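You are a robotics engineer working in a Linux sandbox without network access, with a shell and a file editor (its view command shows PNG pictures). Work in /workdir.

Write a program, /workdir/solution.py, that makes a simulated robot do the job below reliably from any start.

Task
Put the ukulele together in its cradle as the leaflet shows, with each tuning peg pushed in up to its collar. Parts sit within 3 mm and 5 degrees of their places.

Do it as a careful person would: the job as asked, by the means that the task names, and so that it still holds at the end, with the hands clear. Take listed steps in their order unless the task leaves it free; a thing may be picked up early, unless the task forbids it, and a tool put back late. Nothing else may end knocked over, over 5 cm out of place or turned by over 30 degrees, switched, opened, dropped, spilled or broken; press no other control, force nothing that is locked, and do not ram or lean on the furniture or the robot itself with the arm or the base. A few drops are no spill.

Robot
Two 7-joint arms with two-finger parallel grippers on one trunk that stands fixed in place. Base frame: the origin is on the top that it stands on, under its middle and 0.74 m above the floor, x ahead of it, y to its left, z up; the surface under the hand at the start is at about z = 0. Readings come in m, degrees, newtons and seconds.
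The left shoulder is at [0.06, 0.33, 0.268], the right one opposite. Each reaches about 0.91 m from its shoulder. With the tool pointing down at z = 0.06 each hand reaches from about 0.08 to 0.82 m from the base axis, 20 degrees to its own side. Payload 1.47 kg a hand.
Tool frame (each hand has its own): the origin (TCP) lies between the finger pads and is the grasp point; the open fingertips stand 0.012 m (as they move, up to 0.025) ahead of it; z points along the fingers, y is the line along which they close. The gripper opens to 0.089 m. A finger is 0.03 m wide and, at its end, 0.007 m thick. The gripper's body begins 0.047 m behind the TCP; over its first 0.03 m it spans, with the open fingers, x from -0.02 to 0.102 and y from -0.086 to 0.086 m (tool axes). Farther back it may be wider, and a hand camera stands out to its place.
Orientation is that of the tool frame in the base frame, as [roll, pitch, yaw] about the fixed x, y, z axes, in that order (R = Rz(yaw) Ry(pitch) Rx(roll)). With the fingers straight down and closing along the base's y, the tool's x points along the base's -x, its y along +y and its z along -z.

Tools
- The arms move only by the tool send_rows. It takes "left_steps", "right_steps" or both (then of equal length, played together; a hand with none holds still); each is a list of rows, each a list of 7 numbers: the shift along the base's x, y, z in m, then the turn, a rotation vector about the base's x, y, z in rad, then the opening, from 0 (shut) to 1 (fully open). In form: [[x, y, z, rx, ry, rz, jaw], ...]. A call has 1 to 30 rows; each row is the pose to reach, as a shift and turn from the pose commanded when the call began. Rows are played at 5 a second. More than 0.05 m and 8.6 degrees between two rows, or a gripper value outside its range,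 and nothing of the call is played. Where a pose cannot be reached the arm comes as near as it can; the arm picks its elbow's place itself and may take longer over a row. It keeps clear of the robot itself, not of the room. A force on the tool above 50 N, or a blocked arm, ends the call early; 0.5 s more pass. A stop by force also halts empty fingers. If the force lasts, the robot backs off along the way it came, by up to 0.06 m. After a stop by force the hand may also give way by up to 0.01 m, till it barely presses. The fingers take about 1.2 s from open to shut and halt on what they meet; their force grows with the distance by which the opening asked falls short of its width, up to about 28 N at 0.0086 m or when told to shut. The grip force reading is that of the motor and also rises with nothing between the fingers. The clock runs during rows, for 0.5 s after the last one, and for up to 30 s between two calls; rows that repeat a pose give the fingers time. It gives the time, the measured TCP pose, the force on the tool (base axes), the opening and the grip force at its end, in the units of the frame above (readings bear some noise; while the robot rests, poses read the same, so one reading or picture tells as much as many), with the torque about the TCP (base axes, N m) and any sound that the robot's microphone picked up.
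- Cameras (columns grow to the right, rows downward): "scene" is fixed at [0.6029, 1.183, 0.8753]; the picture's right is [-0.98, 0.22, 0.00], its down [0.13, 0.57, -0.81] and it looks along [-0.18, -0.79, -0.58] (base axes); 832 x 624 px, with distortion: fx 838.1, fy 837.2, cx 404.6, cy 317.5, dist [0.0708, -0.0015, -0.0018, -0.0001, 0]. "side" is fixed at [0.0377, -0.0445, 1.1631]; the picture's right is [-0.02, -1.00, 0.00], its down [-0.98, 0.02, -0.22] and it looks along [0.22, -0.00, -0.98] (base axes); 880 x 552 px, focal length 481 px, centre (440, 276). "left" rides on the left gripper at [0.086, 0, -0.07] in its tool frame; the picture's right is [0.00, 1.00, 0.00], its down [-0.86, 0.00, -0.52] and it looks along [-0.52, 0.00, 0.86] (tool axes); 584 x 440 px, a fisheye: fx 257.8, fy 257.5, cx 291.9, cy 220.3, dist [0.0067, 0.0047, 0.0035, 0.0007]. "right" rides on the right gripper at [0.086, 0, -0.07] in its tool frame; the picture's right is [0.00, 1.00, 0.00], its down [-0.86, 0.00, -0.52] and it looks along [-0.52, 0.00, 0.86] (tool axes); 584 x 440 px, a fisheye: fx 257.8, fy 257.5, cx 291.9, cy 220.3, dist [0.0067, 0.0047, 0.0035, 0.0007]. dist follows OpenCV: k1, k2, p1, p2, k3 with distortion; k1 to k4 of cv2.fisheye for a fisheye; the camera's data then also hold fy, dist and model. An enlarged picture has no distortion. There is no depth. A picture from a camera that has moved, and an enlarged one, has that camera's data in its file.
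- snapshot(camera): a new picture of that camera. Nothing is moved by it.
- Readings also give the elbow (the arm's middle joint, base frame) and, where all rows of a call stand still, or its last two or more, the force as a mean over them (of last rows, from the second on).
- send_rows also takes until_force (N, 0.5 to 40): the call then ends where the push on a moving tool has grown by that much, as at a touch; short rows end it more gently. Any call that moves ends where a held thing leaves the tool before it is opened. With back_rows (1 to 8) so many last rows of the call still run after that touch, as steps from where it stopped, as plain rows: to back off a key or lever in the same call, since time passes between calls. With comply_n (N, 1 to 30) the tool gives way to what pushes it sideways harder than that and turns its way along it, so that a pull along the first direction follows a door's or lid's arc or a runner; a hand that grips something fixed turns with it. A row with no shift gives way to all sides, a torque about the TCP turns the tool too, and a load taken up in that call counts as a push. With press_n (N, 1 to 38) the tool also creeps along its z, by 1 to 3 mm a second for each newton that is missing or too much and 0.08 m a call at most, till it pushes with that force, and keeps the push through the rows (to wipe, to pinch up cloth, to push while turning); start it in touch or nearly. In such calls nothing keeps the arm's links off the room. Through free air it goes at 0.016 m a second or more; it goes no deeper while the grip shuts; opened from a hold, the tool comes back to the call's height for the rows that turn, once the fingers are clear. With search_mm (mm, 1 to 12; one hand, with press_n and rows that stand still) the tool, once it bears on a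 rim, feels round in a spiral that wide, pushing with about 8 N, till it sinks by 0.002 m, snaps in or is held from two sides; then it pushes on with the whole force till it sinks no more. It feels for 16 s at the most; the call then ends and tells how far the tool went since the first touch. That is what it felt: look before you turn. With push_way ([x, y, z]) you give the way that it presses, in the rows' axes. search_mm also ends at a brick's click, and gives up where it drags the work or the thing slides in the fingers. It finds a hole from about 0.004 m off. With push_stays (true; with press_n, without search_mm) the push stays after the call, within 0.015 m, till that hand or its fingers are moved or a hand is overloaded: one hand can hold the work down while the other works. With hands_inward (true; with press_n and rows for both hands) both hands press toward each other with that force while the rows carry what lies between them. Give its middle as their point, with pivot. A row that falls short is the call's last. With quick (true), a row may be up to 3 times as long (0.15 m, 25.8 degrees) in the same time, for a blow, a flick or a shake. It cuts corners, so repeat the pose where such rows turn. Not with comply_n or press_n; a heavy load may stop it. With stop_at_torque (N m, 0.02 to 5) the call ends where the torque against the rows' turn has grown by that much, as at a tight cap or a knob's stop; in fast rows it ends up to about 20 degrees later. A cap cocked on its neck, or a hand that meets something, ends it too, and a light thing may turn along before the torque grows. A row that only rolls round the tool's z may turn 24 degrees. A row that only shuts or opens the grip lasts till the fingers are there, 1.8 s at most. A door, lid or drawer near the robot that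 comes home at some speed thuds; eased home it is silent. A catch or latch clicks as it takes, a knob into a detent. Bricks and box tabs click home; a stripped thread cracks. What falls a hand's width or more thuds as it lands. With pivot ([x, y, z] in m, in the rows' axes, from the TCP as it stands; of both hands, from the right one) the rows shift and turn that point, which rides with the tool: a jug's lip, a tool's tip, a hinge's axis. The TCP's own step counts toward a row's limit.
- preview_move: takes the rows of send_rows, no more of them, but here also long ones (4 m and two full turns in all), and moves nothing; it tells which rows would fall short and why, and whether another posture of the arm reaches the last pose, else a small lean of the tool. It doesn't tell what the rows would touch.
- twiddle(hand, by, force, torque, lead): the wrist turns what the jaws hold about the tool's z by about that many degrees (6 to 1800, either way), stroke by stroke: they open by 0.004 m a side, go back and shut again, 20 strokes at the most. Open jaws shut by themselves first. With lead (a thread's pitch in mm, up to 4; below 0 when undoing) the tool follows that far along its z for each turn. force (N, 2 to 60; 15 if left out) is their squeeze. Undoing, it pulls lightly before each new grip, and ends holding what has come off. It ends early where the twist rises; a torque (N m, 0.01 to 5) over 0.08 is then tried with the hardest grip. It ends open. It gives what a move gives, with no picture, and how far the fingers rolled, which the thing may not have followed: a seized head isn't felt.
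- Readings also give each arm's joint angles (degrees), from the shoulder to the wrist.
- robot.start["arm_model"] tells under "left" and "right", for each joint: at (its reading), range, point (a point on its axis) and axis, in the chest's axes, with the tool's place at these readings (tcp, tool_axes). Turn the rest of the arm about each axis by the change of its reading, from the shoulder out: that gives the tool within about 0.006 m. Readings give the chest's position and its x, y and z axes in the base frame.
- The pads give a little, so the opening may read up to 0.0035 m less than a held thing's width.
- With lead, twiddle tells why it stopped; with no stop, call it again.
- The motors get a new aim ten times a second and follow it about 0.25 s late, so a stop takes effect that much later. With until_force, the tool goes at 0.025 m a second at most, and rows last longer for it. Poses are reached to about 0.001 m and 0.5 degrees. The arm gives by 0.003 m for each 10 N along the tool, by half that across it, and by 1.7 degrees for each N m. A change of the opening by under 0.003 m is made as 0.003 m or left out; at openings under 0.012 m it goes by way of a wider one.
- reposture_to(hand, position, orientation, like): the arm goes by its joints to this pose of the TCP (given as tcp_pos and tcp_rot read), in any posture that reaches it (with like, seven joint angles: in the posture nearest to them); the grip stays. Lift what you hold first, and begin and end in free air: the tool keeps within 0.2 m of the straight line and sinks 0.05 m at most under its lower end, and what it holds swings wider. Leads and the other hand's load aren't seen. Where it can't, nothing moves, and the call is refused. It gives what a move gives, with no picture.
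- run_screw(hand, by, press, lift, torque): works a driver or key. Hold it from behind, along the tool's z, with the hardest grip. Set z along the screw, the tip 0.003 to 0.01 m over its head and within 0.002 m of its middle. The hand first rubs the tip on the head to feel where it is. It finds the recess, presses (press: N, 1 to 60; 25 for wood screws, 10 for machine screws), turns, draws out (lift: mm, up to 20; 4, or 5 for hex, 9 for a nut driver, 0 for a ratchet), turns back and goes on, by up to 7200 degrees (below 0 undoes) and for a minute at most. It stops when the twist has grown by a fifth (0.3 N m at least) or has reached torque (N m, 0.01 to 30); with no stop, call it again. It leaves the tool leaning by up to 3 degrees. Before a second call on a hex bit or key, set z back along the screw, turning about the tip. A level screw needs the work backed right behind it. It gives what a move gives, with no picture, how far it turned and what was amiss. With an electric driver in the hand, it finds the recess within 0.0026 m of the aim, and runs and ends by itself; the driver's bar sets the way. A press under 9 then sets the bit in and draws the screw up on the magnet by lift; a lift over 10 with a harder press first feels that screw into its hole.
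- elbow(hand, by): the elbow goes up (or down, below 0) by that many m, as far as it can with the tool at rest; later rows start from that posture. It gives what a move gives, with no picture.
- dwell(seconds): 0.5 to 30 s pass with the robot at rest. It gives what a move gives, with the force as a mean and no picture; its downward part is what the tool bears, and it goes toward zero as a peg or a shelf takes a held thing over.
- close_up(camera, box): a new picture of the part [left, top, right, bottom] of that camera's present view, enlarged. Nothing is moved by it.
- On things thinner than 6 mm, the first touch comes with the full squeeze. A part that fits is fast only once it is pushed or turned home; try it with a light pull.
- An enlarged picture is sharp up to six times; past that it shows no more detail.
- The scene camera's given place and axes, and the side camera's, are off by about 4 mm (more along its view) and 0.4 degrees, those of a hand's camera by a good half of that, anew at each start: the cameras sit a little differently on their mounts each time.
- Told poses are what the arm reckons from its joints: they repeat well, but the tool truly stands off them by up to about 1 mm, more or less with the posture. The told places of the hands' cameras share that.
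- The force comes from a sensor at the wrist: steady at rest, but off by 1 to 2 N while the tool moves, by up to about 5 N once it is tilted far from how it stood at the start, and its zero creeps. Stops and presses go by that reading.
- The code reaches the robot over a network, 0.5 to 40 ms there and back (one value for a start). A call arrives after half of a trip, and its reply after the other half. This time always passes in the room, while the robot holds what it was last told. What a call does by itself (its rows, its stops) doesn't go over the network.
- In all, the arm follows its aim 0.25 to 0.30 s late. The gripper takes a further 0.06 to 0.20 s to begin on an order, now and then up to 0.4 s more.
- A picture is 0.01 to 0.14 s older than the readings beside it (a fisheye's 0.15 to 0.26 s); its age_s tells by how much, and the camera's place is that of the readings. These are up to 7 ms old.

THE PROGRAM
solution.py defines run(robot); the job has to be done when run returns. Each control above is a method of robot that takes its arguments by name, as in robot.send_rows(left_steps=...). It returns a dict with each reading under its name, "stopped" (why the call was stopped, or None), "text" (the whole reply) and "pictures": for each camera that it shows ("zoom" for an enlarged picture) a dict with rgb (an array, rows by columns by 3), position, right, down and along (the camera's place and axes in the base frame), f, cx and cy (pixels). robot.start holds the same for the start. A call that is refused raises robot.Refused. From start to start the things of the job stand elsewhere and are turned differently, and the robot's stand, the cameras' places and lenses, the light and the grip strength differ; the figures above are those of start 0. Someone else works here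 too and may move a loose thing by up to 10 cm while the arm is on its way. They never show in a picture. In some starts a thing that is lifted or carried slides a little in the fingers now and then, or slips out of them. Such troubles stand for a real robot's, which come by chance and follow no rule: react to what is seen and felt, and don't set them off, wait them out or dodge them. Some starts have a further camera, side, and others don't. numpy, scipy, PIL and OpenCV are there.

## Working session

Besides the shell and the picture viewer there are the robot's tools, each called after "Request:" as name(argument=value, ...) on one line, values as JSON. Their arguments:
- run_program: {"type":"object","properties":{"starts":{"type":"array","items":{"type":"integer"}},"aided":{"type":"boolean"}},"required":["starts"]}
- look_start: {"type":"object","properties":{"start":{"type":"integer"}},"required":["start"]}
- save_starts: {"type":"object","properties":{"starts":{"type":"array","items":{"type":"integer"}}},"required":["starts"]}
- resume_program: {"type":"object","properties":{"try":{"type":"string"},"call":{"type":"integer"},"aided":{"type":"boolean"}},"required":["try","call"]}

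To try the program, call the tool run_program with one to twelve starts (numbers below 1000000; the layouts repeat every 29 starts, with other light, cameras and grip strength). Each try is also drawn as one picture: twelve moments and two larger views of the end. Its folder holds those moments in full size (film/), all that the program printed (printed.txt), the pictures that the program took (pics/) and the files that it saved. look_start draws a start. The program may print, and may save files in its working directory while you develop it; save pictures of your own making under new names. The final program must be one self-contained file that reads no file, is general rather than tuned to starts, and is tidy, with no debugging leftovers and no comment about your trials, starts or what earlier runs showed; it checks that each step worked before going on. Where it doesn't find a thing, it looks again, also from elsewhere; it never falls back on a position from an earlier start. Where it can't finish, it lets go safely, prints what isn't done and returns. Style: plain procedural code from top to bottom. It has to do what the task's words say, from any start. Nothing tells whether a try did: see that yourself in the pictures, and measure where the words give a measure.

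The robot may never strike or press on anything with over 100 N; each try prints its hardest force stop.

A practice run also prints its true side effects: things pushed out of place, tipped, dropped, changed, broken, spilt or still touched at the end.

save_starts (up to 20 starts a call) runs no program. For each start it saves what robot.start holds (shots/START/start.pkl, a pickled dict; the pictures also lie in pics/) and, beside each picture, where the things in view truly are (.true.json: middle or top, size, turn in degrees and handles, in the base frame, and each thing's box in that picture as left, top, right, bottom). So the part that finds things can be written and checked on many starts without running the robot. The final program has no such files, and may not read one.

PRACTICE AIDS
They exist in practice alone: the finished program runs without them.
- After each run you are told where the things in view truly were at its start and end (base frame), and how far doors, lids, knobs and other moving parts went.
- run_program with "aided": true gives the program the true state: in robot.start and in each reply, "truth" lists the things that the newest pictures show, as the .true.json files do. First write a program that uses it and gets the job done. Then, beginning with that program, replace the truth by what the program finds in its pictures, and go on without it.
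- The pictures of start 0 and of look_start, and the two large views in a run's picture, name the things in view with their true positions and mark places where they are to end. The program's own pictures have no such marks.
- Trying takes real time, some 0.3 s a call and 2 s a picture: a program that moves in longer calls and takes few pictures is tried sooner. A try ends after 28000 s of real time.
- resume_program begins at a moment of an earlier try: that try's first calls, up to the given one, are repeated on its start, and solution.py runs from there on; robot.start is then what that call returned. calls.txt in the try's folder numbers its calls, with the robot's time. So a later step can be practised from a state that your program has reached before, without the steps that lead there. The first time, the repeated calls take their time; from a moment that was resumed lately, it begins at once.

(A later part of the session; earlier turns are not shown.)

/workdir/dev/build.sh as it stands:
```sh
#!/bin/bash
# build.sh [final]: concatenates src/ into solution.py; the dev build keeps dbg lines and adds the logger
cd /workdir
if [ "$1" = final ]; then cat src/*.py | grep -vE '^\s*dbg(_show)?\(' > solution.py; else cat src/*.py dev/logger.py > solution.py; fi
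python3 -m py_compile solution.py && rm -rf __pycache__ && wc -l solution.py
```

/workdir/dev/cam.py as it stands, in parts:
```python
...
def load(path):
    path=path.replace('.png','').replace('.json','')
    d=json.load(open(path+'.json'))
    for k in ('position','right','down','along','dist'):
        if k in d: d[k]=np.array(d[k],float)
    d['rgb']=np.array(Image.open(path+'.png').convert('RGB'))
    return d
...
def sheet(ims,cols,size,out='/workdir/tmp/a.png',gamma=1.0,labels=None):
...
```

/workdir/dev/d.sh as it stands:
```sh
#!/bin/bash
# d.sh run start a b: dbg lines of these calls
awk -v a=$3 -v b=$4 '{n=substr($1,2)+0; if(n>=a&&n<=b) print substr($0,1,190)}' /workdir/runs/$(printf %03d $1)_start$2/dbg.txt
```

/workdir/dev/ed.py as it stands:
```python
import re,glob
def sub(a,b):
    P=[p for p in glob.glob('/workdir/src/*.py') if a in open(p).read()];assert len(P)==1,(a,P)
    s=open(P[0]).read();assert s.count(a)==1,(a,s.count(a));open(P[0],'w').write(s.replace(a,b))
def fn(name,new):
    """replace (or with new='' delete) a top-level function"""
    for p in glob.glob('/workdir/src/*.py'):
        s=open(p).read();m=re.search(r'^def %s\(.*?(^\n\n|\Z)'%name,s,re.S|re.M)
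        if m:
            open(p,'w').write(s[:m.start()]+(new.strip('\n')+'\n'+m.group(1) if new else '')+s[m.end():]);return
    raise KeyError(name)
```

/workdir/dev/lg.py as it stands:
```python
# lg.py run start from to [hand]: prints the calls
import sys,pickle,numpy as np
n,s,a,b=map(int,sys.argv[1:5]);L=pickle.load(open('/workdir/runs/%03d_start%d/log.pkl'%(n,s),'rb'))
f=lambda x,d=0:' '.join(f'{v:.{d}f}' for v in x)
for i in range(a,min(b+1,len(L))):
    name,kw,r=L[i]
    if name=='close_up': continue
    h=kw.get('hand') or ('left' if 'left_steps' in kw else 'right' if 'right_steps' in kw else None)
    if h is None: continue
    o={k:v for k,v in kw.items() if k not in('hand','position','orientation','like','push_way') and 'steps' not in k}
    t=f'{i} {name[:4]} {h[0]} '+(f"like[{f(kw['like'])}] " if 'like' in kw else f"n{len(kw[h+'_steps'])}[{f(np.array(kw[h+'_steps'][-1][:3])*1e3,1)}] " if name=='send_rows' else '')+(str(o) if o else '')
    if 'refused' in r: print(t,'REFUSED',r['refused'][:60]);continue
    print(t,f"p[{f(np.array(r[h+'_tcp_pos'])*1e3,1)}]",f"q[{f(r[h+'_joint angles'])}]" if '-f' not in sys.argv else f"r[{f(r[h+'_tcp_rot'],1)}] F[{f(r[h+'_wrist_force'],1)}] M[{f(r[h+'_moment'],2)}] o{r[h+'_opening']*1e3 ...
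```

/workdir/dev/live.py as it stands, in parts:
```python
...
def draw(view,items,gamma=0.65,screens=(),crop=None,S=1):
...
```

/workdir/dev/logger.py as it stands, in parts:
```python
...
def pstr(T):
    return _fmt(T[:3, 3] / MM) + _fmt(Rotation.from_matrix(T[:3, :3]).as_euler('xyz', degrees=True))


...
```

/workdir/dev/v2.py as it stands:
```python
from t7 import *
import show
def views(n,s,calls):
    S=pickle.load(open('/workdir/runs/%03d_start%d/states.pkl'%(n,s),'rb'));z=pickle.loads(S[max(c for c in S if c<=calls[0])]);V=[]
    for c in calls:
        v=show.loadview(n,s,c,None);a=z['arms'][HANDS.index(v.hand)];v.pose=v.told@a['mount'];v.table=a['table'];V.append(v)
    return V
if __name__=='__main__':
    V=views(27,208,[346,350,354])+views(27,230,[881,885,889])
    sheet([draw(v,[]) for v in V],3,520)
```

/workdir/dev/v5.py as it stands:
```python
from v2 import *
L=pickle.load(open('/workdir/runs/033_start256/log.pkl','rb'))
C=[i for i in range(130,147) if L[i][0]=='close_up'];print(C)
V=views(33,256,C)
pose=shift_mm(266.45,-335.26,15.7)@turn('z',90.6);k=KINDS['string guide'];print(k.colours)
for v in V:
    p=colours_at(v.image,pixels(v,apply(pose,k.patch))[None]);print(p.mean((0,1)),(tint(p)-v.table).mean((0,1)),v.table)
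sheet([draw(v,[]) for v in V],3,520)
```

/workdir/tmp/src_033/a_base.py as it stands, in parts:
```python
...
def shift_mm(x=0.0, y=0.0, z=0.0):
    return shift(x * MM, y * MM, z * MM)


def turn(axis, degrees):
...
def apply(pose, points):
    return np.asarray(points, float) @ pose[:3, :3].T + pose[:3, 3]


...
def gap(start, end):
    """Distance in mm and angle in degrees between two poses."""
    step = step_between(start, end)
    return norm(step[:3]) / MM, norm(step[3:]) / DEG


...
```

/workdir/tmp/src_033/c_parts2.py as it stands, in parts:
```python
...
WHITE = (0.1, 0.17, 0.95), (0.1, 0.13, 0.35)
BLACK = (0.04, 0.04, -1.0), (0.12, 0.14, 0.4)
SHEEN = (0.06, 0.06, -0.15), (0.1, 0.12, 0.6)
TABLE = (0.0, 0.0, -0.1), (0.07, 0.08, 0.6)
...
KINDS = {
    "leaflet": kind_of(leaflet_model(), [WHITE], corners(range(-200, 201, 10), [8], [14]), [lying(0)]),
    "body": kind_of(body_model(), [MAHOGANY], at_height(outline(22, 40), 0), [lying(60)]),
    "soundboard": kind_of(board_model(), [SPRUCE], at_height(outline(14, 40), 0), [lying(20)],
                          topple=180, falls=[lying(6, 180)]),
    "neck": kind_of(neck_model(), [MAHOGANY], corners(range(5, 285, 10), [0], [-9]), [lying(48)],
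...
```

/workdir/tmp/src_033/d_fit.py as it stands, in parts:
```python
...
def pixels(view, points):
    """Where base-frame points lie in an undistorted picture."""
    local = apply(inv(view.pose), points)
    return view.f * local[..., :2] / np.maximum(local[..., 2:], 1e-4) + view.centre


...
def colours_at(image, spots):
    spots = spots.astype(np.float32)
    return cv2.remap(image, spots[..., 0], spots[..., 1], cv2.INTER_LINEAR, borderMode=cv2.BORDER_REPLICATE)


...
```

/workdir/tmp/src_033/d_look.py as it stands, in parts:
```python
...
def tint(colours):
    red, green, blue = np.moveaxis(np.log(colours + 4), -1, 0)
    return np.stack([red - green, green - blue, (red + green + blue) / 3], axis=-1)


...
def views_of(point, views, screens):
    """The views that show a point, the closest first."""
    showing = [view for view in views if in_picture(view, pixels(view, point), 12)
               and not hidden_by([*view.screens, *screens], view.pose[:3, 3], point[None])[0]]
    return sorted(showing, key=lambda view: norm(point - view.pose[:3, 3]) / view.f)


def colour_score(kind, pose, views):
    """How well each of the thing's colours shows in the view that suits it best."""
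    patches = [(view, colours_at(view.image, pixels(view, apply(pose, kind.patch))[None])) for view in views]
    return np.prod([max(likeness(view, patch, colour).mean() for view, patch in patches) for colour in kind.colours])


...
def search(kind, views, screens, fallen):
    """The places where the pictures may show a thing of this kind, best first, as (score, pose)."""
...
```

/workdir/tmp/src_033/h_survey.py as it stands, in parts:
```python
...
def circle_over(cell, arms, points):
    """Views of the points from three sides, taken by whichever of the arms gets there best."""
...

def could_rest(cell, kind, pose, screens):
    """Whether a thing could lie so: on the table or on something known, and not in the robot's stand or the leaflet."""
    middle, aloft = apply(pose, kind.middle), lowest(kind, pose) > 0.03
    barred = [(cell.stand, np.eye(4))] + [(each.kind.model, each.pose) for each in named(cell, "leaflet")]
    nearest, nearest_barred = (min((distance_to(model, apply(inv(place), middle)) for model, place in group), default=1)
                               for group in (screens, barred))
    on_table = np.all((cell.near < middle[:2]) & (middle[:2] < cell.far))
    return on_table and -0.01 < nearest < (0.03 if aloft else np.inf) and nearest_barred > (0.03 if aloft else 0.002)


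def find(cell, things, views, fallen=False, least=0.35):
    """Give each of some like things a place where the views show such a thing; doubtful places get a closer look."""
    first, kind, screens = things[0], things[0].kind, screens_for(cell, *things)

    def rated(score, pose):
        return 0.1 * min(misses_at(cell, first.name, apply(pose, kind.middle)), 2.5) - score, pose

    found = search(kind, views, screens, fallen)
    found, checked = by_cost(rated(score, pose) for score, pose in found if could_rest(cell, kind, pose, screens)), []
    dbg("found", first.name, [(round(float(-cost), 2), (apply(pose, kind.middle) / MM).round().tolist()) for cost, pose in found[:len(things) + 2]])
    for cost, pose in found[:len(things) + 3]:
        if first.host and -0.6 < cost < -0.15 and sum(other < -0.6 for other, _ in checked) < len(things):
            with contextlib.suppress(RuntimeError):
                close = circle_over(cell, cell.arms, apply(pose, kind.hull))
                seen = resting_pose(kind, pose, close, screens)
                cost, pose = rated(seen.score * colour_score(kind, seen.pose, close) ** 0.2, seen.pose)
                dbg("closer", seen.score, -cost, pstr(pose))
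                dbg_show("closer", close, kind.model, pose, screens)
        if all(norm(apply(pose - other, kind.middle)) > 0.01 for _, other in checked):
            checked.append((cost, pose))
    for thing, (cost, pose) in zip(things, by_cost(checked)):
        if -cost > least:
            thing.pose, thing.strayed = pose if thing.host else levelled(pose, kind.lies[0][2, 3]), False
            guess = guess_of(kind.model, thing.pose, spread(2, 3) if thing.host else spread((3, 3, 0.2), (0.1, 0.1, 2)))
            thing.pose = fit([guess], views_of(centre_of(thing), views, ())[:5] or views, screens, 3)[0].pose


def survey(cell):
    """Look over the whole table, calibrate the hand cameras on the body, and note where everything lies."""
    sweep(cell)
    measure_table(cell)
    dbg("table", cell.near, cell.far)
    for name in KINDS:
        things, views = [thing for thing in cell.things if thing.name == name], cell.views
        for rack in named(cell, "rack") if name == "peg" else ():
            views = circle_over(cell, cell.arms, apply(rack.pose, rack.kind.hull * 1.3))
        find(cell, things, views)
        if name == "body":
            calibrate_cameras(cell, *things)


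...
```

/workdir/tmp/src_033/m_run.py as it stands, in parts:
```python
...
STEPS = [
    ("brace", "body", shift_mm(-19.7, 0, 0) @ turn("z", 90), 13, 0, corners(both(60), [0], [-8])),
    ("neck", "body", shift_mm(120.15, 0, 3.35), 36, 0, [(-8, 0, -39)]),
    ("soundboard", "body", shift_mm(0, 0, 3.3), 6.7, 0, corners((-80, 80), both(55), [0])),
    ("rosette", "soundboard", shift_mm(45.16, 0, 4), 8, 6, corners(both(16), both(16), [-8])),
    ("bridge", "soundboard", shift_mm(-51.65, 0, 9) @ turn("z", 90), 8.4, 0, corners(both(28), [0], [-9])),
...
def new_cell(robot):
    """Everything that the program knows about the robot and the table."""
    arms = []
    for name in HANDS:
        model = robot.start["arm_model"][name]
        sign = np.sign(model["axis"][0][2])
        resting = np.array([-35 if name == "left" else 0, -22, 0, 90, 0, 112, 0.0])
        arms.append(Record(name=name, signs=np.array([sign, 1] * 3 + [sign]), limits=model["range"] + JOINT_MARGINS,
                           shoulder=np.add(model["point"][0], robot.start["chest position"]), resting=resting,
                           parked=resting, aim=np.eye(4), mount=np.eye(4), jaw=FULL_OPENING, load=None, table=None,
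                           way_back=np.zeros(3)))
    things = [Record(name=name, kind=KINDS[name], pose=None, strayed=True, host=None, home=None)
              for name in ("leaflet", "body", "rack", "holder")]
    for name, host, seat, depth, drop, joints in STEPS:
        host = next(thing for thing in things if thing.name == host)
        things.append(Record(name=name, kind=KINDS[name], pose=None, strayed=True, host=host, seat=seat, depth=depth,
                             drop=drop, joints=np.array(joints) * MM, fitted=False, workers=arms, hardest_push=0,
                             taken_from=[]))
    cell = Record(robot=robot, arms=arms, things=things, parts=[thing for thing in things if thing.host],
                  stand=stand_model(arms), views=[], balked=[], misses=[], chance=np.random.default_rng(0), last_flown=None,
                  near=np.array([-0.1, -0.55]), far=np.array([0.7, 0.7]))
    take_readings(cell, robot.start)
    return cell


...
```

```bash
cd /workdir/dev; sed -i 's/S\[max(c for c in S if c<=calls\[0\])\]/S[max([c for c in S if c<=calls[0]] or [min(S)])]/' v2.py; cat >> v5.py <<'E'
L=pickle.load(open('/workdir/runs/033_start242/log.pkl','rb'))
C=[i for i in range(1470,1480) if L[i][0]=='close_up']+[i for i in range(1555,1560) if L[i][0]=='close_up'];print(C)
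W=views(33,242,C)
S=pickle.load(open('/workdir/runs/033_start242/states.pkl','rb'));z=pickle.loads(S[max(c for c in S if c<=1480)])
rack=z['things'][2]['pose'];print(pstr(rack))
sheet([draw(v,[]) for v in V]+[draw(v,[(KINDS['rack'].model,rack)]) for v in W],3,480)
E
python v5.py; python lg.py 33 242 1477 1480 -f | cut -c1-200;  ./d.sh 33 242 1600 1720 | grep "plan\|TROUBLE\|grasped\|locate\|SAYS" | cut -c1-170 | tail -12; grep -n -A8 '"peg"\|"string guide"\|"rack"\|^PEG\|^RACK\|def peg\|def rack' ../src/c_parts*.py | cut -d- -f3- | cut -c1-170 | head -70
```

```text
[136, 141, 146]
[((0.04, 0.04, -1.0), (0.12, 0.14, 0.4)), ((0.06, 0.06, -0.15), (0.1, 0.12, 0.6))]
[41.77391  31.530142 23.568056] [ 0.17912637  0.21122715 -0.9289163 ] [0.07468677 0.04326653 4.4980364 ]
[40.57725  29.574432 19.96287 ] [ 0.2087168   0.29455766 -1.00253   ] [0.07468677 0.04326653 4.4980364 ]
[40.364716 28.875563 19.270473] [ 0.22525257  0.30262682 -1.0212561 ] [0.07468677 0.04326653 4.4980364 ]
[1473, 1476, 1557]
1477 send l n3[0.0 0.0 0.0]  p[295.5 -298.4 84.9] r[-179.4 4.1 -173.1] F[-0.7 0.0 0.8] M[0.02 -0.11 0.00] o29.6 
1478 send l n4[2.9 -3.2 -32.6]  p[298.8 -301.1 52.0] r[176.5 1.9 -172.5] F[-0.6 0.1 0.8] M[0.01 -0.10 0.00] o29.6 
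1479 send l n11[-0.3 1.2 -21.9] {'until_force': 6} p[298.7 -300.9 39.5] r[176.5 1.9 -172.6] F[-0.6 0.3 1.3] M[0.00 -0.11 0.00] o29.6 stopped in row 9 (left hand): the force on the too
1480 send l n3[0.1 -1.1 13.4]  p[298.8 -301.5 53.0] r[176.6 1.9 -172.5] F[-0.5 0.1 0.8] M[0.00 -0.08 0.00] o29.6 
[1617] SAYS stopped in row 8 (left hand): touch
[1618] TROUBLE the fingers met something beside the peg @ install/install/fetch/pick_up/grasp/close_on
[1630] SAYS stopped in row 19 (left hand): touch
[1663] plan peg left True 4.75 0.25 21 30.0 [-24.5 0.0 20.93][180.0 0.0 180.0] [72.0 52.0 -1.0 73.0 -3.0 54.0 -100.0]
[1674] locate peg 0.72 [308.23 -298.57 10.46][-0.54 -3.77 6.67] moved [0.29 0.64]
[1674] plan peg left True 4.43 0.25 21 30.0 [-24.5 0.0 20.93][180.0 0.0 180.0] [73.0 52.0 -2.0 73.0 -3.0 54.0 -100.0]
[1677] SAYS stopped in row 8 (left hand): touch
[1678] TROUBLE the fingers met something beside the peg @ install/install/fetch/pick_up/grasp/close_on
[1684] plan peg left True 6.3 1.26 21 30.0 [-29.5 0.0 20.93][180.0 0.0 -0.0] [74.0 52.0 -3.0 74.0 -2.0 53.0 80.0]
[1693] locate peg 0.77 [307.12 -298.65 8.71][0.88 -2.71 6.14] moved [2.07 1.83]
[1693] plan peg left True 5.88 1.26 21 30.0 [-29.5 0.0 20.93][180.0 0.0 -0.0] [72.0 53.0 0.0 71.0 -4.0 57.0 80.0]
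[1698] grasped 21.2 21 [-0.4 -1.2 3.2]
../src/c_parts.py:105:def peg_model():
    button = []
    for a, b in itertools.product(np.linspace(0, np.pi / 2, 4), repeat=2):
        x, y, z = 4.06 * (np.array([np.cos(a) * np.cos(b), np.sin(a) * np.cos(b), np.sin(b)]) - 1)
        button += corners(both(9.53 + x, -18.5), both(10.56 + y), both(4.55 + z))
    profiles = [(3.96, -10), (3.96, -4)], [(3.96, -5), (5.7, -3.06), (5.7, 0)], [(3.48, -1), (3.48, 24.5), (1.67, 26.5)]
    return model_of([solid(button)] + [turned(profile, axis=0) for profile in profiles], 0.7)


../src/c_parts.py:114:def rack_model():
    pieces = [block(both(70), both(45), (-4.5, 0))]
    for x, y in itertools.product(both(40), both(28)):
        pieces += [block(both(4.9, x - 18.8), both(4.9, y), (-2, 10.7)),
                   block(both(5.9, x + 14.2), both(7, y), (-2, 11.6))]
        pieces += [block(both(5.9, x + 14.2), both(1.85, y + cheek), (-2, 17.3)) for cheek in both(6.05)]
    return model_of(pieces, 1.5)



41, 0, 41), [0]), [lying(4.5)]),
    "holder": kind_of(holder_model(), [SPRUCE], corners(range(-55, 56, 10), both(6), [0]), [lying(12)], TWO_WAYS),
    "rosette": kind_of(ring_model(), [ROSEWOOD], circle(23.7, (0, 0, 0)), [lying(12)],
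                       [turn("z", angle) for angle in range(0, 360, 15)], topple=180, falls=[lying(0, 180)]),
    "bridge": kind_of(bridge_model(), [ROSEWOOD], corners(range(-30, 31, 6), both(7.5), [-2]), [lying(9)],
                      TWO_WAYS, topple=90, falls=[lying(0, 180), lying(12, 90)]),
    "brace": bar_kind(128, 10, [SPRUCE]),
18, -14), (-5, 0, 5), [0]), [lying(17), lying(7)],
                   [np.eye(4), turn("x", 180)]),
    "saddle": bar_kind(39, 4, [WHITE]),
../src/c_parts2.py:54:    "string guide": bar_kind(36, 6, [BLACK, SHEEN]),
}
CRADLE = cradle_model()
BODY_ON_PLATE = body_model(line(rectangle((-139.5, 132), both(99.8), -53.1)))

Traceback (most recent call last):
  File "/workdir/dev/v5.py", line 13, in <module>
    rack=z['things'][2]['pose'];print(pstr(rack))
                                      ~~~~^^^^^^
  File "/workdir/dev/live.py", line 6, in pstr
    def pstr(T): return str((T[:3,3]/MM).round(2).tolist())+str(Rotation.from_matrix(T[:3,:3]).as_euler('xyz',degrees=True).round(2).tolist())
                             ~^^^^^^
TypeError: 'NoneType' object is not subscriptable
```

View /workdir/tmp/a.png

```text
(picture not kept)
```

```bash
cd /workdir/dev; for k in rack holder; do echo $k; grep -h -m1 "found $k" ../runs/0{22,23,24,25,26,27,32,33}_*/dbg.txt | sed 's/.*\[(\([0-9.]*\), \[[^]]*\])\(, (\([-0-9.]*\)\)\?.*/\1\/\3/' | sort -n | head -12 | tr '\n' ' '; echo; done; cat > v6.py <<'E'
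from v2 import *
import glob,collections
R=collections.defaultdict(list)
for f in sorted(glob.glob('/workdir/runs/0[23]*/states.pkl')):
    n,s=int(f[14:17]),int(f.split('start')[1].split('/')[0])
    L=pickle.load(open(f.replace('states','log'),'rb'))
    if 'arm_model' not in L[0][2] or 28<=n<=31: continue
    C=[i for i in range(len(L)) if L[i][0]=='close_up'][:9]
    try: V=views(n,s,C)
    except Exception as e: continue
    S=pickle.load(open(f,'rb'));z=pickle.loads(S[min(S)])
    for t in z['things'][1:13]:
        pose=t['pose'];k=KINDS[t['name']]
        if pose is None and (n,s)==(33,256): pose=shift_mm(266.45,-335.26,15.7)@turn('z',90.6)
        if pose is None and s==242 and t['name']=='rack': pose=shift_mm(352,-310,4.5)
        if pose is None: print('unfound',n,s,t['name']);continue
        near=views_of(apply(pose,k.middle),V,())
        if near: R[t['name']].append((colour_score(k,pose,near),s,[np.median((tint(colours_at(v.image,pixels(v,apply(pose,k.patch))[None]))-v.table)[0],0) for v in near]))
for name,r in R.items():
    r.sort(key=lambda x:x[0]);T=np.array([t for x in r for t in x[2]])
    print(name,len(r),[(round(float(x[0]),2),x[1]) for x in r[:5]],'med',round(float(r[len(r)//2][0]),2),np.percentile(T,[2,50,98],axis=0).T.round(2).tolist())
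for x in R['string guide'][:5]: print(x[1],np.round(x[2],2).tolist())
E
timeout 550 python v6.py; sed -n '/^def kind_of/,/^KINDS/p' ../src/c_parts2.py; grep -n -A2 '"peg":\|"rack":' ../src/c_parts2.py
```

```text
rack
0.27/0.22 0.35/0.24 0.36/0.06 0.39/0.06 0.39/0.19 0.39/0.21 0.4/0.12 0.4/0.18 0.41/-0.04 0.41/0.22 0.42/-0.1 0.42/0.07 
holder
0.66/0.43 0.7/0.46 0.72/0.4 0.74/0.45 0.74/0.48 0.75/0.35 0.75/0.41 0.75/0.42 0.75/0.43 0.76/0.29 0.76/0.41 0.76/0.42 
def kind_of(model, colours, patch, lies, twins=ONE_WAY, topple=0, falls=()):
    """A kind of thing: its colours and where they show, how it may lie, the turns that leave it the same,
    how far it rolls when it topples, and how else it may lie after a fall."""
    middle = (model.skin.min(axis=0) + model.skin.max(axis=0)) / 2
    twins = [shift(*middle) @ twin @ shift(*-middle) for twin in twins]
    underside = model.point[np.minimum(model.first[:, 2], model.second[:, 2]) < -0.9]
    on_top_only = cdist(model.point[:, :2], underside[:, :2]).min(axis=1, initial=1) > 1.5 * MM
    markings = altered(model, weight=model.weight * norm(model.lighter) * on_top_only)
    return Record(model=model, markings=markings, colours=colours, patch=np.array(patch, float) * MM, lies=lies, twins=twins,
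                  topple=topple, falls=falls, middle=middle, hull=model.hull, size=np.ptp(model.skin, axis=0).max())


def bar_kind(length, width, colours):
    patch = corners(np.linspace(-0.42, 0.42, 9) * length, [0], [-8])
    return kind_of(bar_model(length, width), colours, patch, [lying(16), lying(width / 2, 90)], TWO_WAYS, 90)


KINDS = {
44:    "rack": kind_of(rack_model(), [SPRUCE], corners(range(-60, 61, 12), (-41, 0, 41), [0]), [lying(4.5)]),
45-    "holder": kind_of(holder_model(), [SPRUCE], corners(range(-55, 56, 10), both(6), [0]), [lying(12)], TWO_WAYS),
46-    "rosette": kind_of(ring_model(), [ROSEWOOD], circle(23.7, (0, 0, 0)), [lying(12)],
--
51:    "peg": kind_of(peg_model(), [WHITE], corners((-23, -18, -14), (-5, 0, 5), [0]), [lying(17), lying(7)],
52-                   [np.eye(4), turn("x", 180)]),
53-    "saddle": bar_kind(39, 4, [WHITE]),grep: ../runs/025_*/dbg.txt: No such file or directory
grep: ../runs/025_*/dbg.txt: No such file or directory
Traceback (most recent call last):
  File "/workdir/dev/v6.py", line 13, in <module>
    pose=t['pose'];k=KINDS[t['name']]
                           ~^^^^^^^^
KeyError: 'name'
```

```bash
cd /workdir/dev; f(){ ./d.sh 33 $1 $2 $3 | grep "plan\|TROUBLE\|stance\|examined\|drag\|REFUSED\|SAYS.*\(reach\|thud\)" | cut -c1-165; echo; }; f 255 1050 1300 | grep -v plan; f 261 1140 1335| grep -v plan;  f 262 1380 1700; f 267 545 625; python lg.py 33 267 545 556 | cut -c1-150
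```

```text
[1078] stance right 8.12 [20.06 -11.46 11.02][-135.0 16.0 -0.0] [-12.0 -46.0 80.0 151.0 9.0 73.0 -128.0]
[1079] TROUBLE the right arm has no clear way @ install/install/start_peg/stand_against/travel/fly/route/balk
[1118] stance right 8.24 [21.23 -11.46 11.02][157.93 42.82 -105.41] [-13.0 -49.0 81.0 151.0 11.0 73.0 -40.0]
[1119] TROUBLE the right arm has no clear way @ install/install/start_peg/stand_against/travel/fly/route/balk
[1156] stance right 8.17 [15.27 -11.46 11.02][-157.93 -42.82 74.59] [-14.0 -48.0 81.0 151.0 10.0 73.0 140.0]
[1157] TROUBLE the right arm has no clear way @ install/install/start_peg/stand_against/travel/fly/route/balk
[1194] stance right 9.25 [21.09 0.0 15.58][180.0 16.0 0.0] [60.0 -22.0 -2.0 156.0 157.0 -40.0 76.0]
[1195] TROUBLE the right arm has no clear way @ install/install/start_peg/stand_against/travel/fly/route/balk
[1232] stance right 9.43 [13.69 0.0 15.58][-164.0 0.0 90.0] [65.0 -22.0 -7.0 156.0 154.0 -40.0 -12.0]
[1233] TROUBLE the right arm has no clear way @ install/install/start_peg/stand_against/travel/fly/route/balk
[1269] stance left 3.73 [14.88 -8.11 13.5][161.68 28.73 -99.04] [104.0 13.0 -29.0 137.0 19.0 -1.0 144.0]

[1164] stance right 8.15 [20.06 -11.46 11.02][-135.0 16.0 -0.0] [-12.0 -46.0 80.0 151.0 8.0 72.0 -128.0]
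[1165] TROUBLE the right arm has no clear way @ install/install/start_peg/stand_against/travel/fly/route/balk
[1214] stance right 8.27 [21.23 -11.46 11.02][157.93 42.82 -105.41] [-13.0 -48.0 81.0 151.0 10.0 73.0 -40.0]
[1215] TROUBLE the right arm has no clear way @ install/install/start_peg/stand_against/travel/fly/route/balk
[1252] stance right 8.36 [15.27 -11.46 11.02][-157.93 -42.82 74.59] [-14.0 -47.0 81.0 151.0 9.0 72.0 140.0]
[1298] stance left 0.08 [15.0 0.0 16.21][180.0 0.0 -0.0] [53.0 37.0 6.0 81.0 -4.0 62.0 60.0]
[1302] stance right 6.09 [14.9 -8.11 13.5][-161.68 -28.73 80.96] [19.0 -35.0 44.0 161.0 -6.0 63.0 152.0]
[1330] TROUBLE the right arm has no clear way @ install/install/stand_clear/park/fly/route/balk

[1386] TROUBLE the right arm has no clear way @ install/install/stand_clear/park/fly/route/balk
[1408] examined peg True 0.0 [0.0 -0.05 -0.45 1.14 0.49 0.02]
[1423] examined string guide True -0.43 [-0.63 0.42 -0.7 0.06 0.96 0.31]
[1441] examined peg True -0.14 [0.14 -0.05 -1.16 -0.98 0.56 -0.18]
[1441] examined peg True -0.23 [0.23 -0.19 -1.12 -1.23 0.67 -0.04]
[1441] examined peg True -0.05 [0.05 -0.74 -0.57 -0.21 0.09 0.28]
[1441] examined peg True 0.08 [-0.08 -0.46 -0.89 1.21 -0.09 -0.04]
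[1453] examined string guide False 0.39 [1.52 0.17 0.33 -1.99 0.15 0.16]
[1465] examined fretboard False 0.46 [-0.76 0.3 0.44 -0.03 -0.01 -0.18]
[1477] examined rosette False -0.43 [-0.05 -0.32 -0.48 0.11 0.05 0.21]
[1477] examined bridge True -0.39 [-0.47 -0.32 -0.5 1.33 -0.22 -0.13]
[1477] examined saddle False -7.22 [0.52 0.95 -7.66 -4.24 1.29 -0.78]
[1492] plan rosette right toppled 4.77 0.0 45 54.0 [5.2 -0.0 -26.9][0.0 15.0 180.0] [73.0 20.0 3.0 127.0 16.0 41.0 -132.0]
[1500] plan rosette right toppled 4.56 0.0 45 54.0 [5.2 -0.0 -26.9][0.0 15.0 180.0] [75.0 20.0 -0.0 127.0 20.0 42.0 -136.0]
[1507] TROUBLE the right arm did not arrive: None @ install/install/fetch/pick_up/grasp/close_on/move/balk
[1511] plan rosette right toppled 5.2 0.0 45 54.0 [-5.2 -0.0 -26.9][-0.0 15.0 0.0] [81.0 16.0 3.0 135.0 -32.0 31.0 112.0]
[1519] plan rosette right toppled 4.89 0.0 45 54.0 [5.2 -0.0 -26.9][0.0 15.0 180.0] [83.0 16.0 3.0 135.0 -31.0 31.0 112.0]
[1532] plan rosette left detour 8.51 0.25 57.8 66.8 [5.0 0.0 15.24][180.0 0.0 180.0] [-7.0 8.0 20.0 149.0 100.0 83.0 -128.0]
[1557] plan rosette left True 2.81 0.0 57.8 66.8 [0.0 0.0 15.24][180.0 0.0 180.0] [5.0 19.0 1.0 130.0 -1.0 31.0 -8.0]
[1566] plan rosette left True 2.86 0.0 57.8 66.8 [0.0 0.0 15.24][180.0 0.0 180.0] [7.0 19.0 -1.0 130.0 0.0 31.0 -8.0]
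[1594] plan saddle
[1610] plan saddle
[1610] drag saddle right 0.88 [40.0 -0.09 0.0] [270.83 182.6 97.7][180.0 0.0 -0.13]
[1610] TROUBLE there is no grip on the saddle @ install/install/fetch/pick_up/drag_clear/miss
[1625] plan saddle
[1639] plan saddle
[1639] drag saddle right 0.65 [40.0 -0.41 0.0] [270.48 182.98 98.4][180.0 0.0 -0.59]
[1639] TROUBLE there is no grip on the saddle @ install/install/fetch/pick_up/drag_clear/miss
[1654] plan saddle right toppled 7.67 1.24 16 20 [-19.0 -23.94 -8.0][90.0 0.0 180.0] [71.0 15.0 -4.0 125.0 0.0 33.0 76.0]
[1662] plan saddle right toppled 6.07 1.24 16 25.0 [-19.0 -23.94 -8.0][90.0 0.0 180.0] [67.0 18.0 -0.0 118.0 0.0 42.0 76.0]
[1673] plan saddle left detour 10.97 3.66 4 13.0 [30.17 -0.0 14.37][180.0 15.0 -0.0] [-12.0 21.0 22.0 131.0 81.0 86.0 -60.0]
[1697] plan saddle left True 5.38 2.3 4 13.0 [-5.0 0.0 18.5][180.0 0.0 -0.0] [-10.0 12.0 3.0 140.0 -1.0 29.0 24.0]

[552] plan bridge right True 8.93 1.36 24 33.0 [0.0 0.0 19.25][180.0 0.0 180.0] [-12.0 59.0 98.0 168.0 -77.0 66.0 -112.0]
[555] TROUBLE the right arm has no clear way @ install/install/fetch/pick_up/inspect/step_aside/travel/fly/route/balk
[558] plan bridge right True 13.33 1.36 24 33.0 [0.0 0.0 19.25][180.0 0.0 180.0] [-12.0 59.0 98.0 168.0 -77.0 66.0 -112.0]
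[559] TROUBLE the right arm has no clear way @ install/install/fetch/pick_up/inspect/step_aside/travel/fly/route/balk
[560] plan bridge right True 17.33 1.36 24 33.0 [0.0 0.0 19.25][180.0 0.0 180.0] [-12.0 59.0 98.0 168.0 -77.0 66.0 -112.0]
[561] TROUBLE the right arm has no clear way @ install/install/fetch/pick_up/inspect/step_aside/travel/fly/route/balk
[562] plan bridge
[577] plan bridge
[577] drag bridge left 3.05 [-35.73 -17.99 0.0] [26.5 -96.61 32.06][-180.0 0.0 -138.27]
[584] dragged [1.7 -0.3 4.6] [-9.3 -114.7 33.2][-179.9 -0.1 -138.4]
[600] plan bridge left True 8.68 1.66 24 33.0 [0.0 0.0 20.37][180.0 0.0 -0.0] [44.0 34.0 59.0 128.0 -54.0 48.0 48.0]
[601] TROUBLE the left arm has no clear way @ install/install/fetch/pick_up/inspect/step_aside/travel/fly/route/balk
[606] drag bridge left 3.09 [-39.93 2.38 0.0] [-9.19 -114.26 34.34][180.0 0.0 -138.41]
[607] TROUBLE the left arm has no clear way @ install/install/fetch/pick_up/drag_clear/travel/fly/route/balk
[608] plan bridge right True 7.91 2.82 24 33.0 [10.0 0.0 20.37][180.0 0.0 180.0] [134.0 -16.0 -26.0 171.0 -28.0 30.0 -132.0]
[609] TROUBLE the right arm has no clear way @ install/install/fetch/pick_up/inspect/step_aside/travel/fly/route/balk
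[610] plan bridge left True 8.68 1.66 24 33.0 [0.0 0.0 20.37][180.0 0.0 -0.0] [44.0 34.0 59.0 128.0 -54.0 48.0 48.0]
[611] TROUBLE the left arm has no clear way @ install/install/fetch/pick_up/inspect/step_aside/travel/fly/route/balk
[612] plan bridge right True 11.91 2.82 24 33.0 [-10.0 0.0 20.37][180.0 0.0 -0.0] [134.0 -16.0 -26.0 171.0 -28.0 30.0 -132.0]
[623] plan bridge right True 8.87 1.36 24 33.0 [0.0 0.0 19.25][180.0 0.0 -0.0] [-132.0 73.0 -95.0 170.0 82.0 74.0 152.0]

545 send r n2[-0.3 -0.2 -0.3]  p[268.8 85.6 87.5] q[51 12 12 128 -3 40 66] 
546 send r n2[-0.1 0.2 0.2]  p[268.8 85.7 87.6] q[51 12 12 128 -3 40 66] 
547 send r n2[-0.0 0.1 0.2]  p[268.5 87.2 88.5] q[51 12 13 128 -3 41 66] 
548 send r n2[0.2 -0.6 -0.2]  p[269.0 86.0 88.5] q[51 11 13 128 -3 41 66] 
549 send r n3[0.0 0.0 0.0]  p[268.9 86.1 88.5] q[51 11 12 128 -4 41 66] 
550 send r n8[-0.0 0.1 40.2]  p[268.6 85.7 128.1] q[50 7 13 126 -2 47 65] 
553 repo l like[-35 -22 0 90 0 112 0]  p[308.4 504.1 512.3] q[-34 -22 -0 90 -0 112 0] 
555 send r n3[0.0 0.0 0.0]  p[268.6 85.7 128.0] q[50 7 13 126 -2 47 65] 
556 repo r like[0 -22 0 90 0 112 0]  p[363.5 -330.7 512.7] q[0 -22 -0 90 0 112 0] 
```

```bash
cd /workdir/dev; python - <<'E'
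s=open('v6.py').read()
s=s.replace("    for t in z['things'][1:13]:\n","    for t,nm in zip(z['things'][1:13],['body','rack','holder']+[x[0] for x in STEPS]):\n        t['name']=nm\n")
open('v6.py','w').write(s)
E
timeout 550 python v6.py; grep -m1 "found rack \[(0.27" ../runs/0[23]*/dbg.txt | cut -c1-200; sed -n '/^def edge_score/,/^def /p' ../src/d_fit.py
```

```text
unfound 26 194 string guide
unfound 27 230 string guide
unfound 33 262 string guide
body 32 [(0.32, 267), (0.33, 196), (0.35, 269), (0.37, 223), (0.38, 180)] med 0.58 [[0.39, 0.55, 0.83], [0.23, 0.44, 0.75], [-1.14, -0.57, 0.11]]
rack 32 [(0.59, 261), (0.6, 243), (0.61, 223), (0.63, 201), (0.63, 269)] med 0.67 [[0.28, 0.29, 0.31], [0.43, 0.47, 0.5], [0.19, 0.37, 0.52]]
holder 32 [(0.71, 242), (0.71, 223), (0.74, 194), (0.75, 242), (0.87, 201)] med 0.91 [[0.21, 0.25, 0.29], [0.29, 0.42, 0.48], [0.3, 0.63, 0.85]]
brace 32 [(0.79, 242), (0.8, 242), (0.82, 235), (0.82, 253), (0.88, 178)] med 0.95 [[0.24, 0.29, 0.35], [0.42, 0.55, 0.72], [-0.21, 0.53, 0.83]]
neck 32 [(0.67, 256), (0.75, 223), (0.75, 251), (0.77, 175), (0.77, 217)] med 0.88 [[0.31, 0.55, 0.65], [0.19, 0.4, 0.55], [-0.25, 0.05, 0.63]]
soundboard 32 [(0.79, 190), (0.85, 208), (0.86, 251), (0.88, 260), (0.89, 217)] med 0.92 [[0.23, 0.26, 0.28], [0.43, 0.51, 0.56], [0.53, 0.67, 0.81]]
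rosette 32 [(0.2, 211), (0.39, 249), (0.42, 239), (0.42, 223), (0.43, 242)] med 0.53 [[0.07, 0.16, 0.33], [0.14, 0.22, 0.44], [-0.39, 0.41, 0.81]]
bridge 32 [(0.82, 255), (0.83, 249), (0.85, 242), (0.85, 242), (0.86, 253)] med 0.89 [[0.15, 0.25, 0.33], [0.08, 0.17, 0.28], [-0.71, -0.32, 0.17]]
saddle 32 [(0.69, 251), (0.75, 179), (0.76, 260), (0.85, 178), (0.86, 217)] med 0.94 [[0.06, 0.13, 0.24], [0.08, 0.17, 0.38], [-0.12, 0.78, 1.21]]
string guide 29 [(0.03, 269), (0.04, 211), (0.13, 204), (0.15, 190), (0.26, 256)] med 0.45 [[0.05, 0.12, 0.29], [-0.01, 0.11, 0.39], [-1.82, -0.56, 0.25]]
fretboard 32 [(0.65, 242), (0.65, 242), (0.7, 175), (0.72, 194), (0.73, 217)] med 0.77 [[0.18, 0.24, 0.28], [0.16, 0.25, 0.3], [-0.57, -0.29, 0.08]]
peg 32 [(0.69, 235), (0.8, 180), (0.87, 250), (0.88, 243), (0.88, 201)] med 0.92 [[0.11, 0.13, 0.16], [0.17, 0.21, 0.26], [0.74, 0.92, 1.09]]
269 [[0.1899999976158142, 0.20000000298023224, -0.07999999821186066], [0.20999999344348907, 0.20999999344348907, -0.38999998569488525], [0.18000000715255737, 0.18000000715255737, -0.5099999904632568], [0.20000000298023224, 0.23999999463558197, -0.2800000011920929], [0.3199999928474426, 0.49000000953674316, -1.0700000524520874], [0.3199999928474426, 0.4300000071525574, -0.9100000262260437], [0.20000000298023224, 0.20999999344348907, -0.27000001072883606], [0.3400000035762787, 0.41999998688697815, -0.6000000238418579]]
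211 [[0.1599999964237213, 0.14000000059604645, 0.15000000596046448], [0.17000000178813934, 0.17000000178813934, -0.05000000074505806], [0.18000000715255737, 0.20000000298023224, -0.5], [0.23000000417232513, 0.2800000011920929, -0.3499999940395355], [0.28999999165534973, 0.3700000047683716, -0.8399999737739563], [0.2199999988079071, 0.25, -0.4099999964237213], [0.2199999988079071, 0.23000000417232513, -0.15000000596046448], [0.2199999988079071, 0.23000000417232513, -0.07000000029802322]]
204 [[0.12999999523162842, 0.11999999731779099, -1.2200000286102295], [0.15000000596046448, 0.1899999976158142, -0.699999988079071], [0.14000000059604645, 0.1899999976158142, -1.440000057220459], [0.14000000059604645, 0.1899999976158142, -0.5400000214576721]]
190 [[0.15000000596046448, 0.20000000298023224, -0.6200000047683716], [0.12999999523162842, 0.18000000715255737, -0.46000000834465027], [0.14000000059604645, 0.1899999976158142, -0.550000011920929], [0.23999999463558197, 0.3199999928474426, -0.7900000214576721], [0.20000000298023224, 0.30000001192092896, -0.6499999761581421], [0.11999999731779099, 0.12999999523162842, -0.49000000953674316], [0.28999999165534973, 0.47999998927116394, -1.440000057220459]]
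256 [[0.09000000357627869, 0.10000000149011612, 0.3799999952316284], [0.1599999964237213, 0.1899999976158142, -0.7400000095367432], [0.11999999731779099, 0.14000000059604645, -1.3700000047683716], [0.14000000059604645, 0.14000000059604645, -1.5299999713897705]]
../runs/033_start242/dbg.txt:[67] found rack [(0.27, [352.0, -312.0, 11.0]), (0.22, [380.0, -312.0, 14.0]), (0.19, [292.0, 7.0, 9.0])]
def edge_score(model, pose, views, screens=()):
    """The share of the model's visible edges that the pictures confirm; edges of a rare direction count more."""
    confirmed, expected = 0.0, 0.0
    for view in views:
        index = visible_edges(model, pose, view, screens)
        if len(index):
            _, _, offset, clarity, pixel = find_edges(model, pose, view, index, 0.5 * MM)
            confirmed += model.weight[index] @ (clarity * np.exp(-(offset / np.maximum(0.4 * MM, 1.1 * pixel)) ** 2))
            expected += model.weight[index].sum()
    return confirmed / max(expected, 40)


def guess_of(model, pose, doubt, frame=None):
```

```bash
cd /workdir/dev; cat > e1.py <<'E'
from ed import *
sub("BLACK = (0.04, 0.04, -1.0), (0.12, 0.14, 0.4)","BLACK = (0.12, 0.14, -1.05), (0.13, 0.2, 0.4)")
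sub("SHEEN = (0.06, 0.06, -0.15), (0.1, 0.12, 0.6)","SHEEN = (0.11, 0.11, -0.2), (0.1, 0.14, 0.6)")
sub('''def could_rest(cell, kind, pose, screens):
    """Whether a thing could lie so: on the table or on something known, and not in the robot's stand or the leaflet."""
''','''def could_rest(cell, kind, pose, screens, leeway=0.01):
    """Whether a thing could lie so: on the table or on something known, but not inside it or the robot's stand."""
''')
sub("on_table and -0.01 < nearest <","on_table and -leeway < nearest <")
sub('''                cost, pose = rated(seen.score * colour_score(kind, seen.pose, close) ** 0.2, seen.pose)
''','''                credit = 1 if could_rest(cell, kind, seen.pose, screens, 0) and views_of(apply(seen.pose, kind.middle), close, screens) else 0.6
                cost, pose = rated(credit * seen.score * colour_score(kind, seen.pose, close) ** 0.2, seen.pose)
''')
sub('''        find(cell, things, views)
        if name == "body":''','''        find(cell, things, views, least=0.35 if things[0].host else 0.2)
        if name == "body":''')
sub('''            views = circle_over(cell, cell.arms, apply(rack.pose, rack.kind.hull * 1.3))
''','''            views = circle_over(cell, cell.arms, apply(rack.pose, rack.kind.hull * 1.3))
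            find(cell, [rack], views, least=0.2)
''')
E
python e1.py; ./build.sh; cat > v7.py <<'E'
from v2 import *
import glob,time
names=['leaflet','body','rack','holder']+[x[0] for x in STEPS]
F=[f for f in sorted(glob.glob('/workdir/runs/0[23]*/states.pkl')) if not 28<=int(f[14:17])<=31]
for f in F[int(sys.argv[1])::2]:
    n,s=int(f[14:17]),int(f.split('start')[1].split('/')[0])
    L=pickle.load(open(f.replace('states','log'),'rb'))
    S=pickle.load(open(f,'rb'));z=pickle.loads(S[min(S)]);P=[t['pose'] for t in z['things']]
    D=open(f.replace('states.pkl','dbg.txt')).read().split('\n')
    call=lambda w:next(int(l[1:l.index(']')]) for l in D if w in l)
    C=[i for i in range(len(L)) if L[i][0]=='close_up']
    V=views(n,s,C[:9]+[c for c in C[9:] if c<=call('found string')][-9:]);W=views(n,s,[c for c in C if c<=call('found peg')][-3:])
    scr=lambda skip:[(KINDS[nm].model,p) for nm,p in zip(names,P) if p is not None and nm not in skip]
    out=f'{n} {s}'
    for nm,vs,skip in ('string guide',V,['string guide']),('rack',W,['rack','peg']):
        r=search(KINDS[nm],vs,scr(skip),False);p=P[names.index(nm)]
        out+=' | '+' '.join('%.2f(%s)'%(a,'%.0f'%gap(b,p)[0] if p is not None else np.round(b[:2,3]*1e3)) for a,b in r[:2])
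    print(out,'was',next(l for l in D if 'found string' in l).split('[(')[1][:4],flush=True)
E
(timeout 560 python v7.py 0 & timeout 560 python v7.py 1; wait) | sort
```

```text
2486 solution.py
26 175 | 0.59(1) 0.30(378) | 0.50(1) 0.34(27) was 0.42
26 178 | 0.56(3) 0.42(355) | 0.53(1) 0.13(25) was 0.54
26 179 | 0.66(3) 0.32(430) | 0.55(2) 0.35(30) was 0.63
26 180 | 0.61(1) 0.41(426) | 0.56(1) 0.14(21) was 0.55
26 190 | 0.39(5) 0.37(436) | 0.51(1) 0.31(29) was 0.3,
26 194 | 0.47([ 12. -88.]) 0.39([236. -68.]) | 0.55(0) 0.15(22) was 0.41
26 196 | 0.60(2) 0.39(627) | 0.58(2) 0.14(35) was 0.55
26 201 | 0.61(1) 0.32(203) | 0.54(1) 0.31(28) was 0.58
27 204 | 0.52(1) 0.41(409) | 0.49(1) 0.23(36) was 0.39
27 208 | 0.63(1) 0.32(173) | 0.51(1) 0.34(27) was 0.56
27 209 | 0.64(1) 0.33(694) | 0.56(1) 0.27(18) was 0.58
27 211 | 0.47(2) 0.40(460) | 0.57(1) 0.16(34) was 0.32
27 217 | 0.59(1) 0.29(178) | 0.57(1) 0.30(28) was 0.55
27 223 | 0.52(2) 0.34(505) | 0.52(1) 0.23(30) was 0.49
27 225 | 0.61(1) 0.34(702) | 0.60(2) 0.34(29) was 0.58
27 230 | 0.58([154.  19.]) 0.32([-11. -28.]) | 0.55(1) 0.37(27) was 0.51
32 235 | 0.55(2) 0.37(634) | 0.56(2) 0.13(30) was 0.56
32 239 | 0.68(1) 0.46(591) | 0.53(1) 0.31(29) was 0.63
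32 242 | 0.48(1) 0.46(221) | 0.55(3) 0.20(31) was 0.51
32 243 | 0.56(2) 0.37(436) | 0.51(1) 0.34(28) was 0.53
32 249 | 0.64(2) 0.42(335) | 0.57(1) 0.19(32) was 0.58
32 250 | 0.58(1) 0.37(199) | 0.56(0) 0.32(28) was 0.49
32 251 | 0.47(5) 0.40(303) | 0.53(2) 0.16(36) was 0.5,
32 253 | 0.55(1) 0.37(203) | 0.51(1) 0.16(23) was 0.48
33 242 | 0.47(3) 0.43(220) |  was 0.5,
33 255 | 0.58(3) 0.40(422) | 0.55(1) 0.27(29) was 0.53
33 256 | 0.56([ 266. -335.]) 0.45([465. -46.]) | 0.54(2) 0.14(24) was 0.53
33 260 | 0.64(2) 0.37(391) | 0.46(0) 0.29(28) was 0.52
33 261 | 0.62(1) 0.30(271) | 0.57(1) 0.34(27) was 0.55
33 262 | 0.47([ 162. -366.]) 0.31([219.  -6.]) | 0.53(1) 0.23(52) was 0.37
33 267 | 0.42(4) 0.31(324) | 0.52(4) 0.11(42) was 0.37
33 269 | 0.47(0) 0.42(460) | 0.55(1) 0.14(26) was 0.37
```

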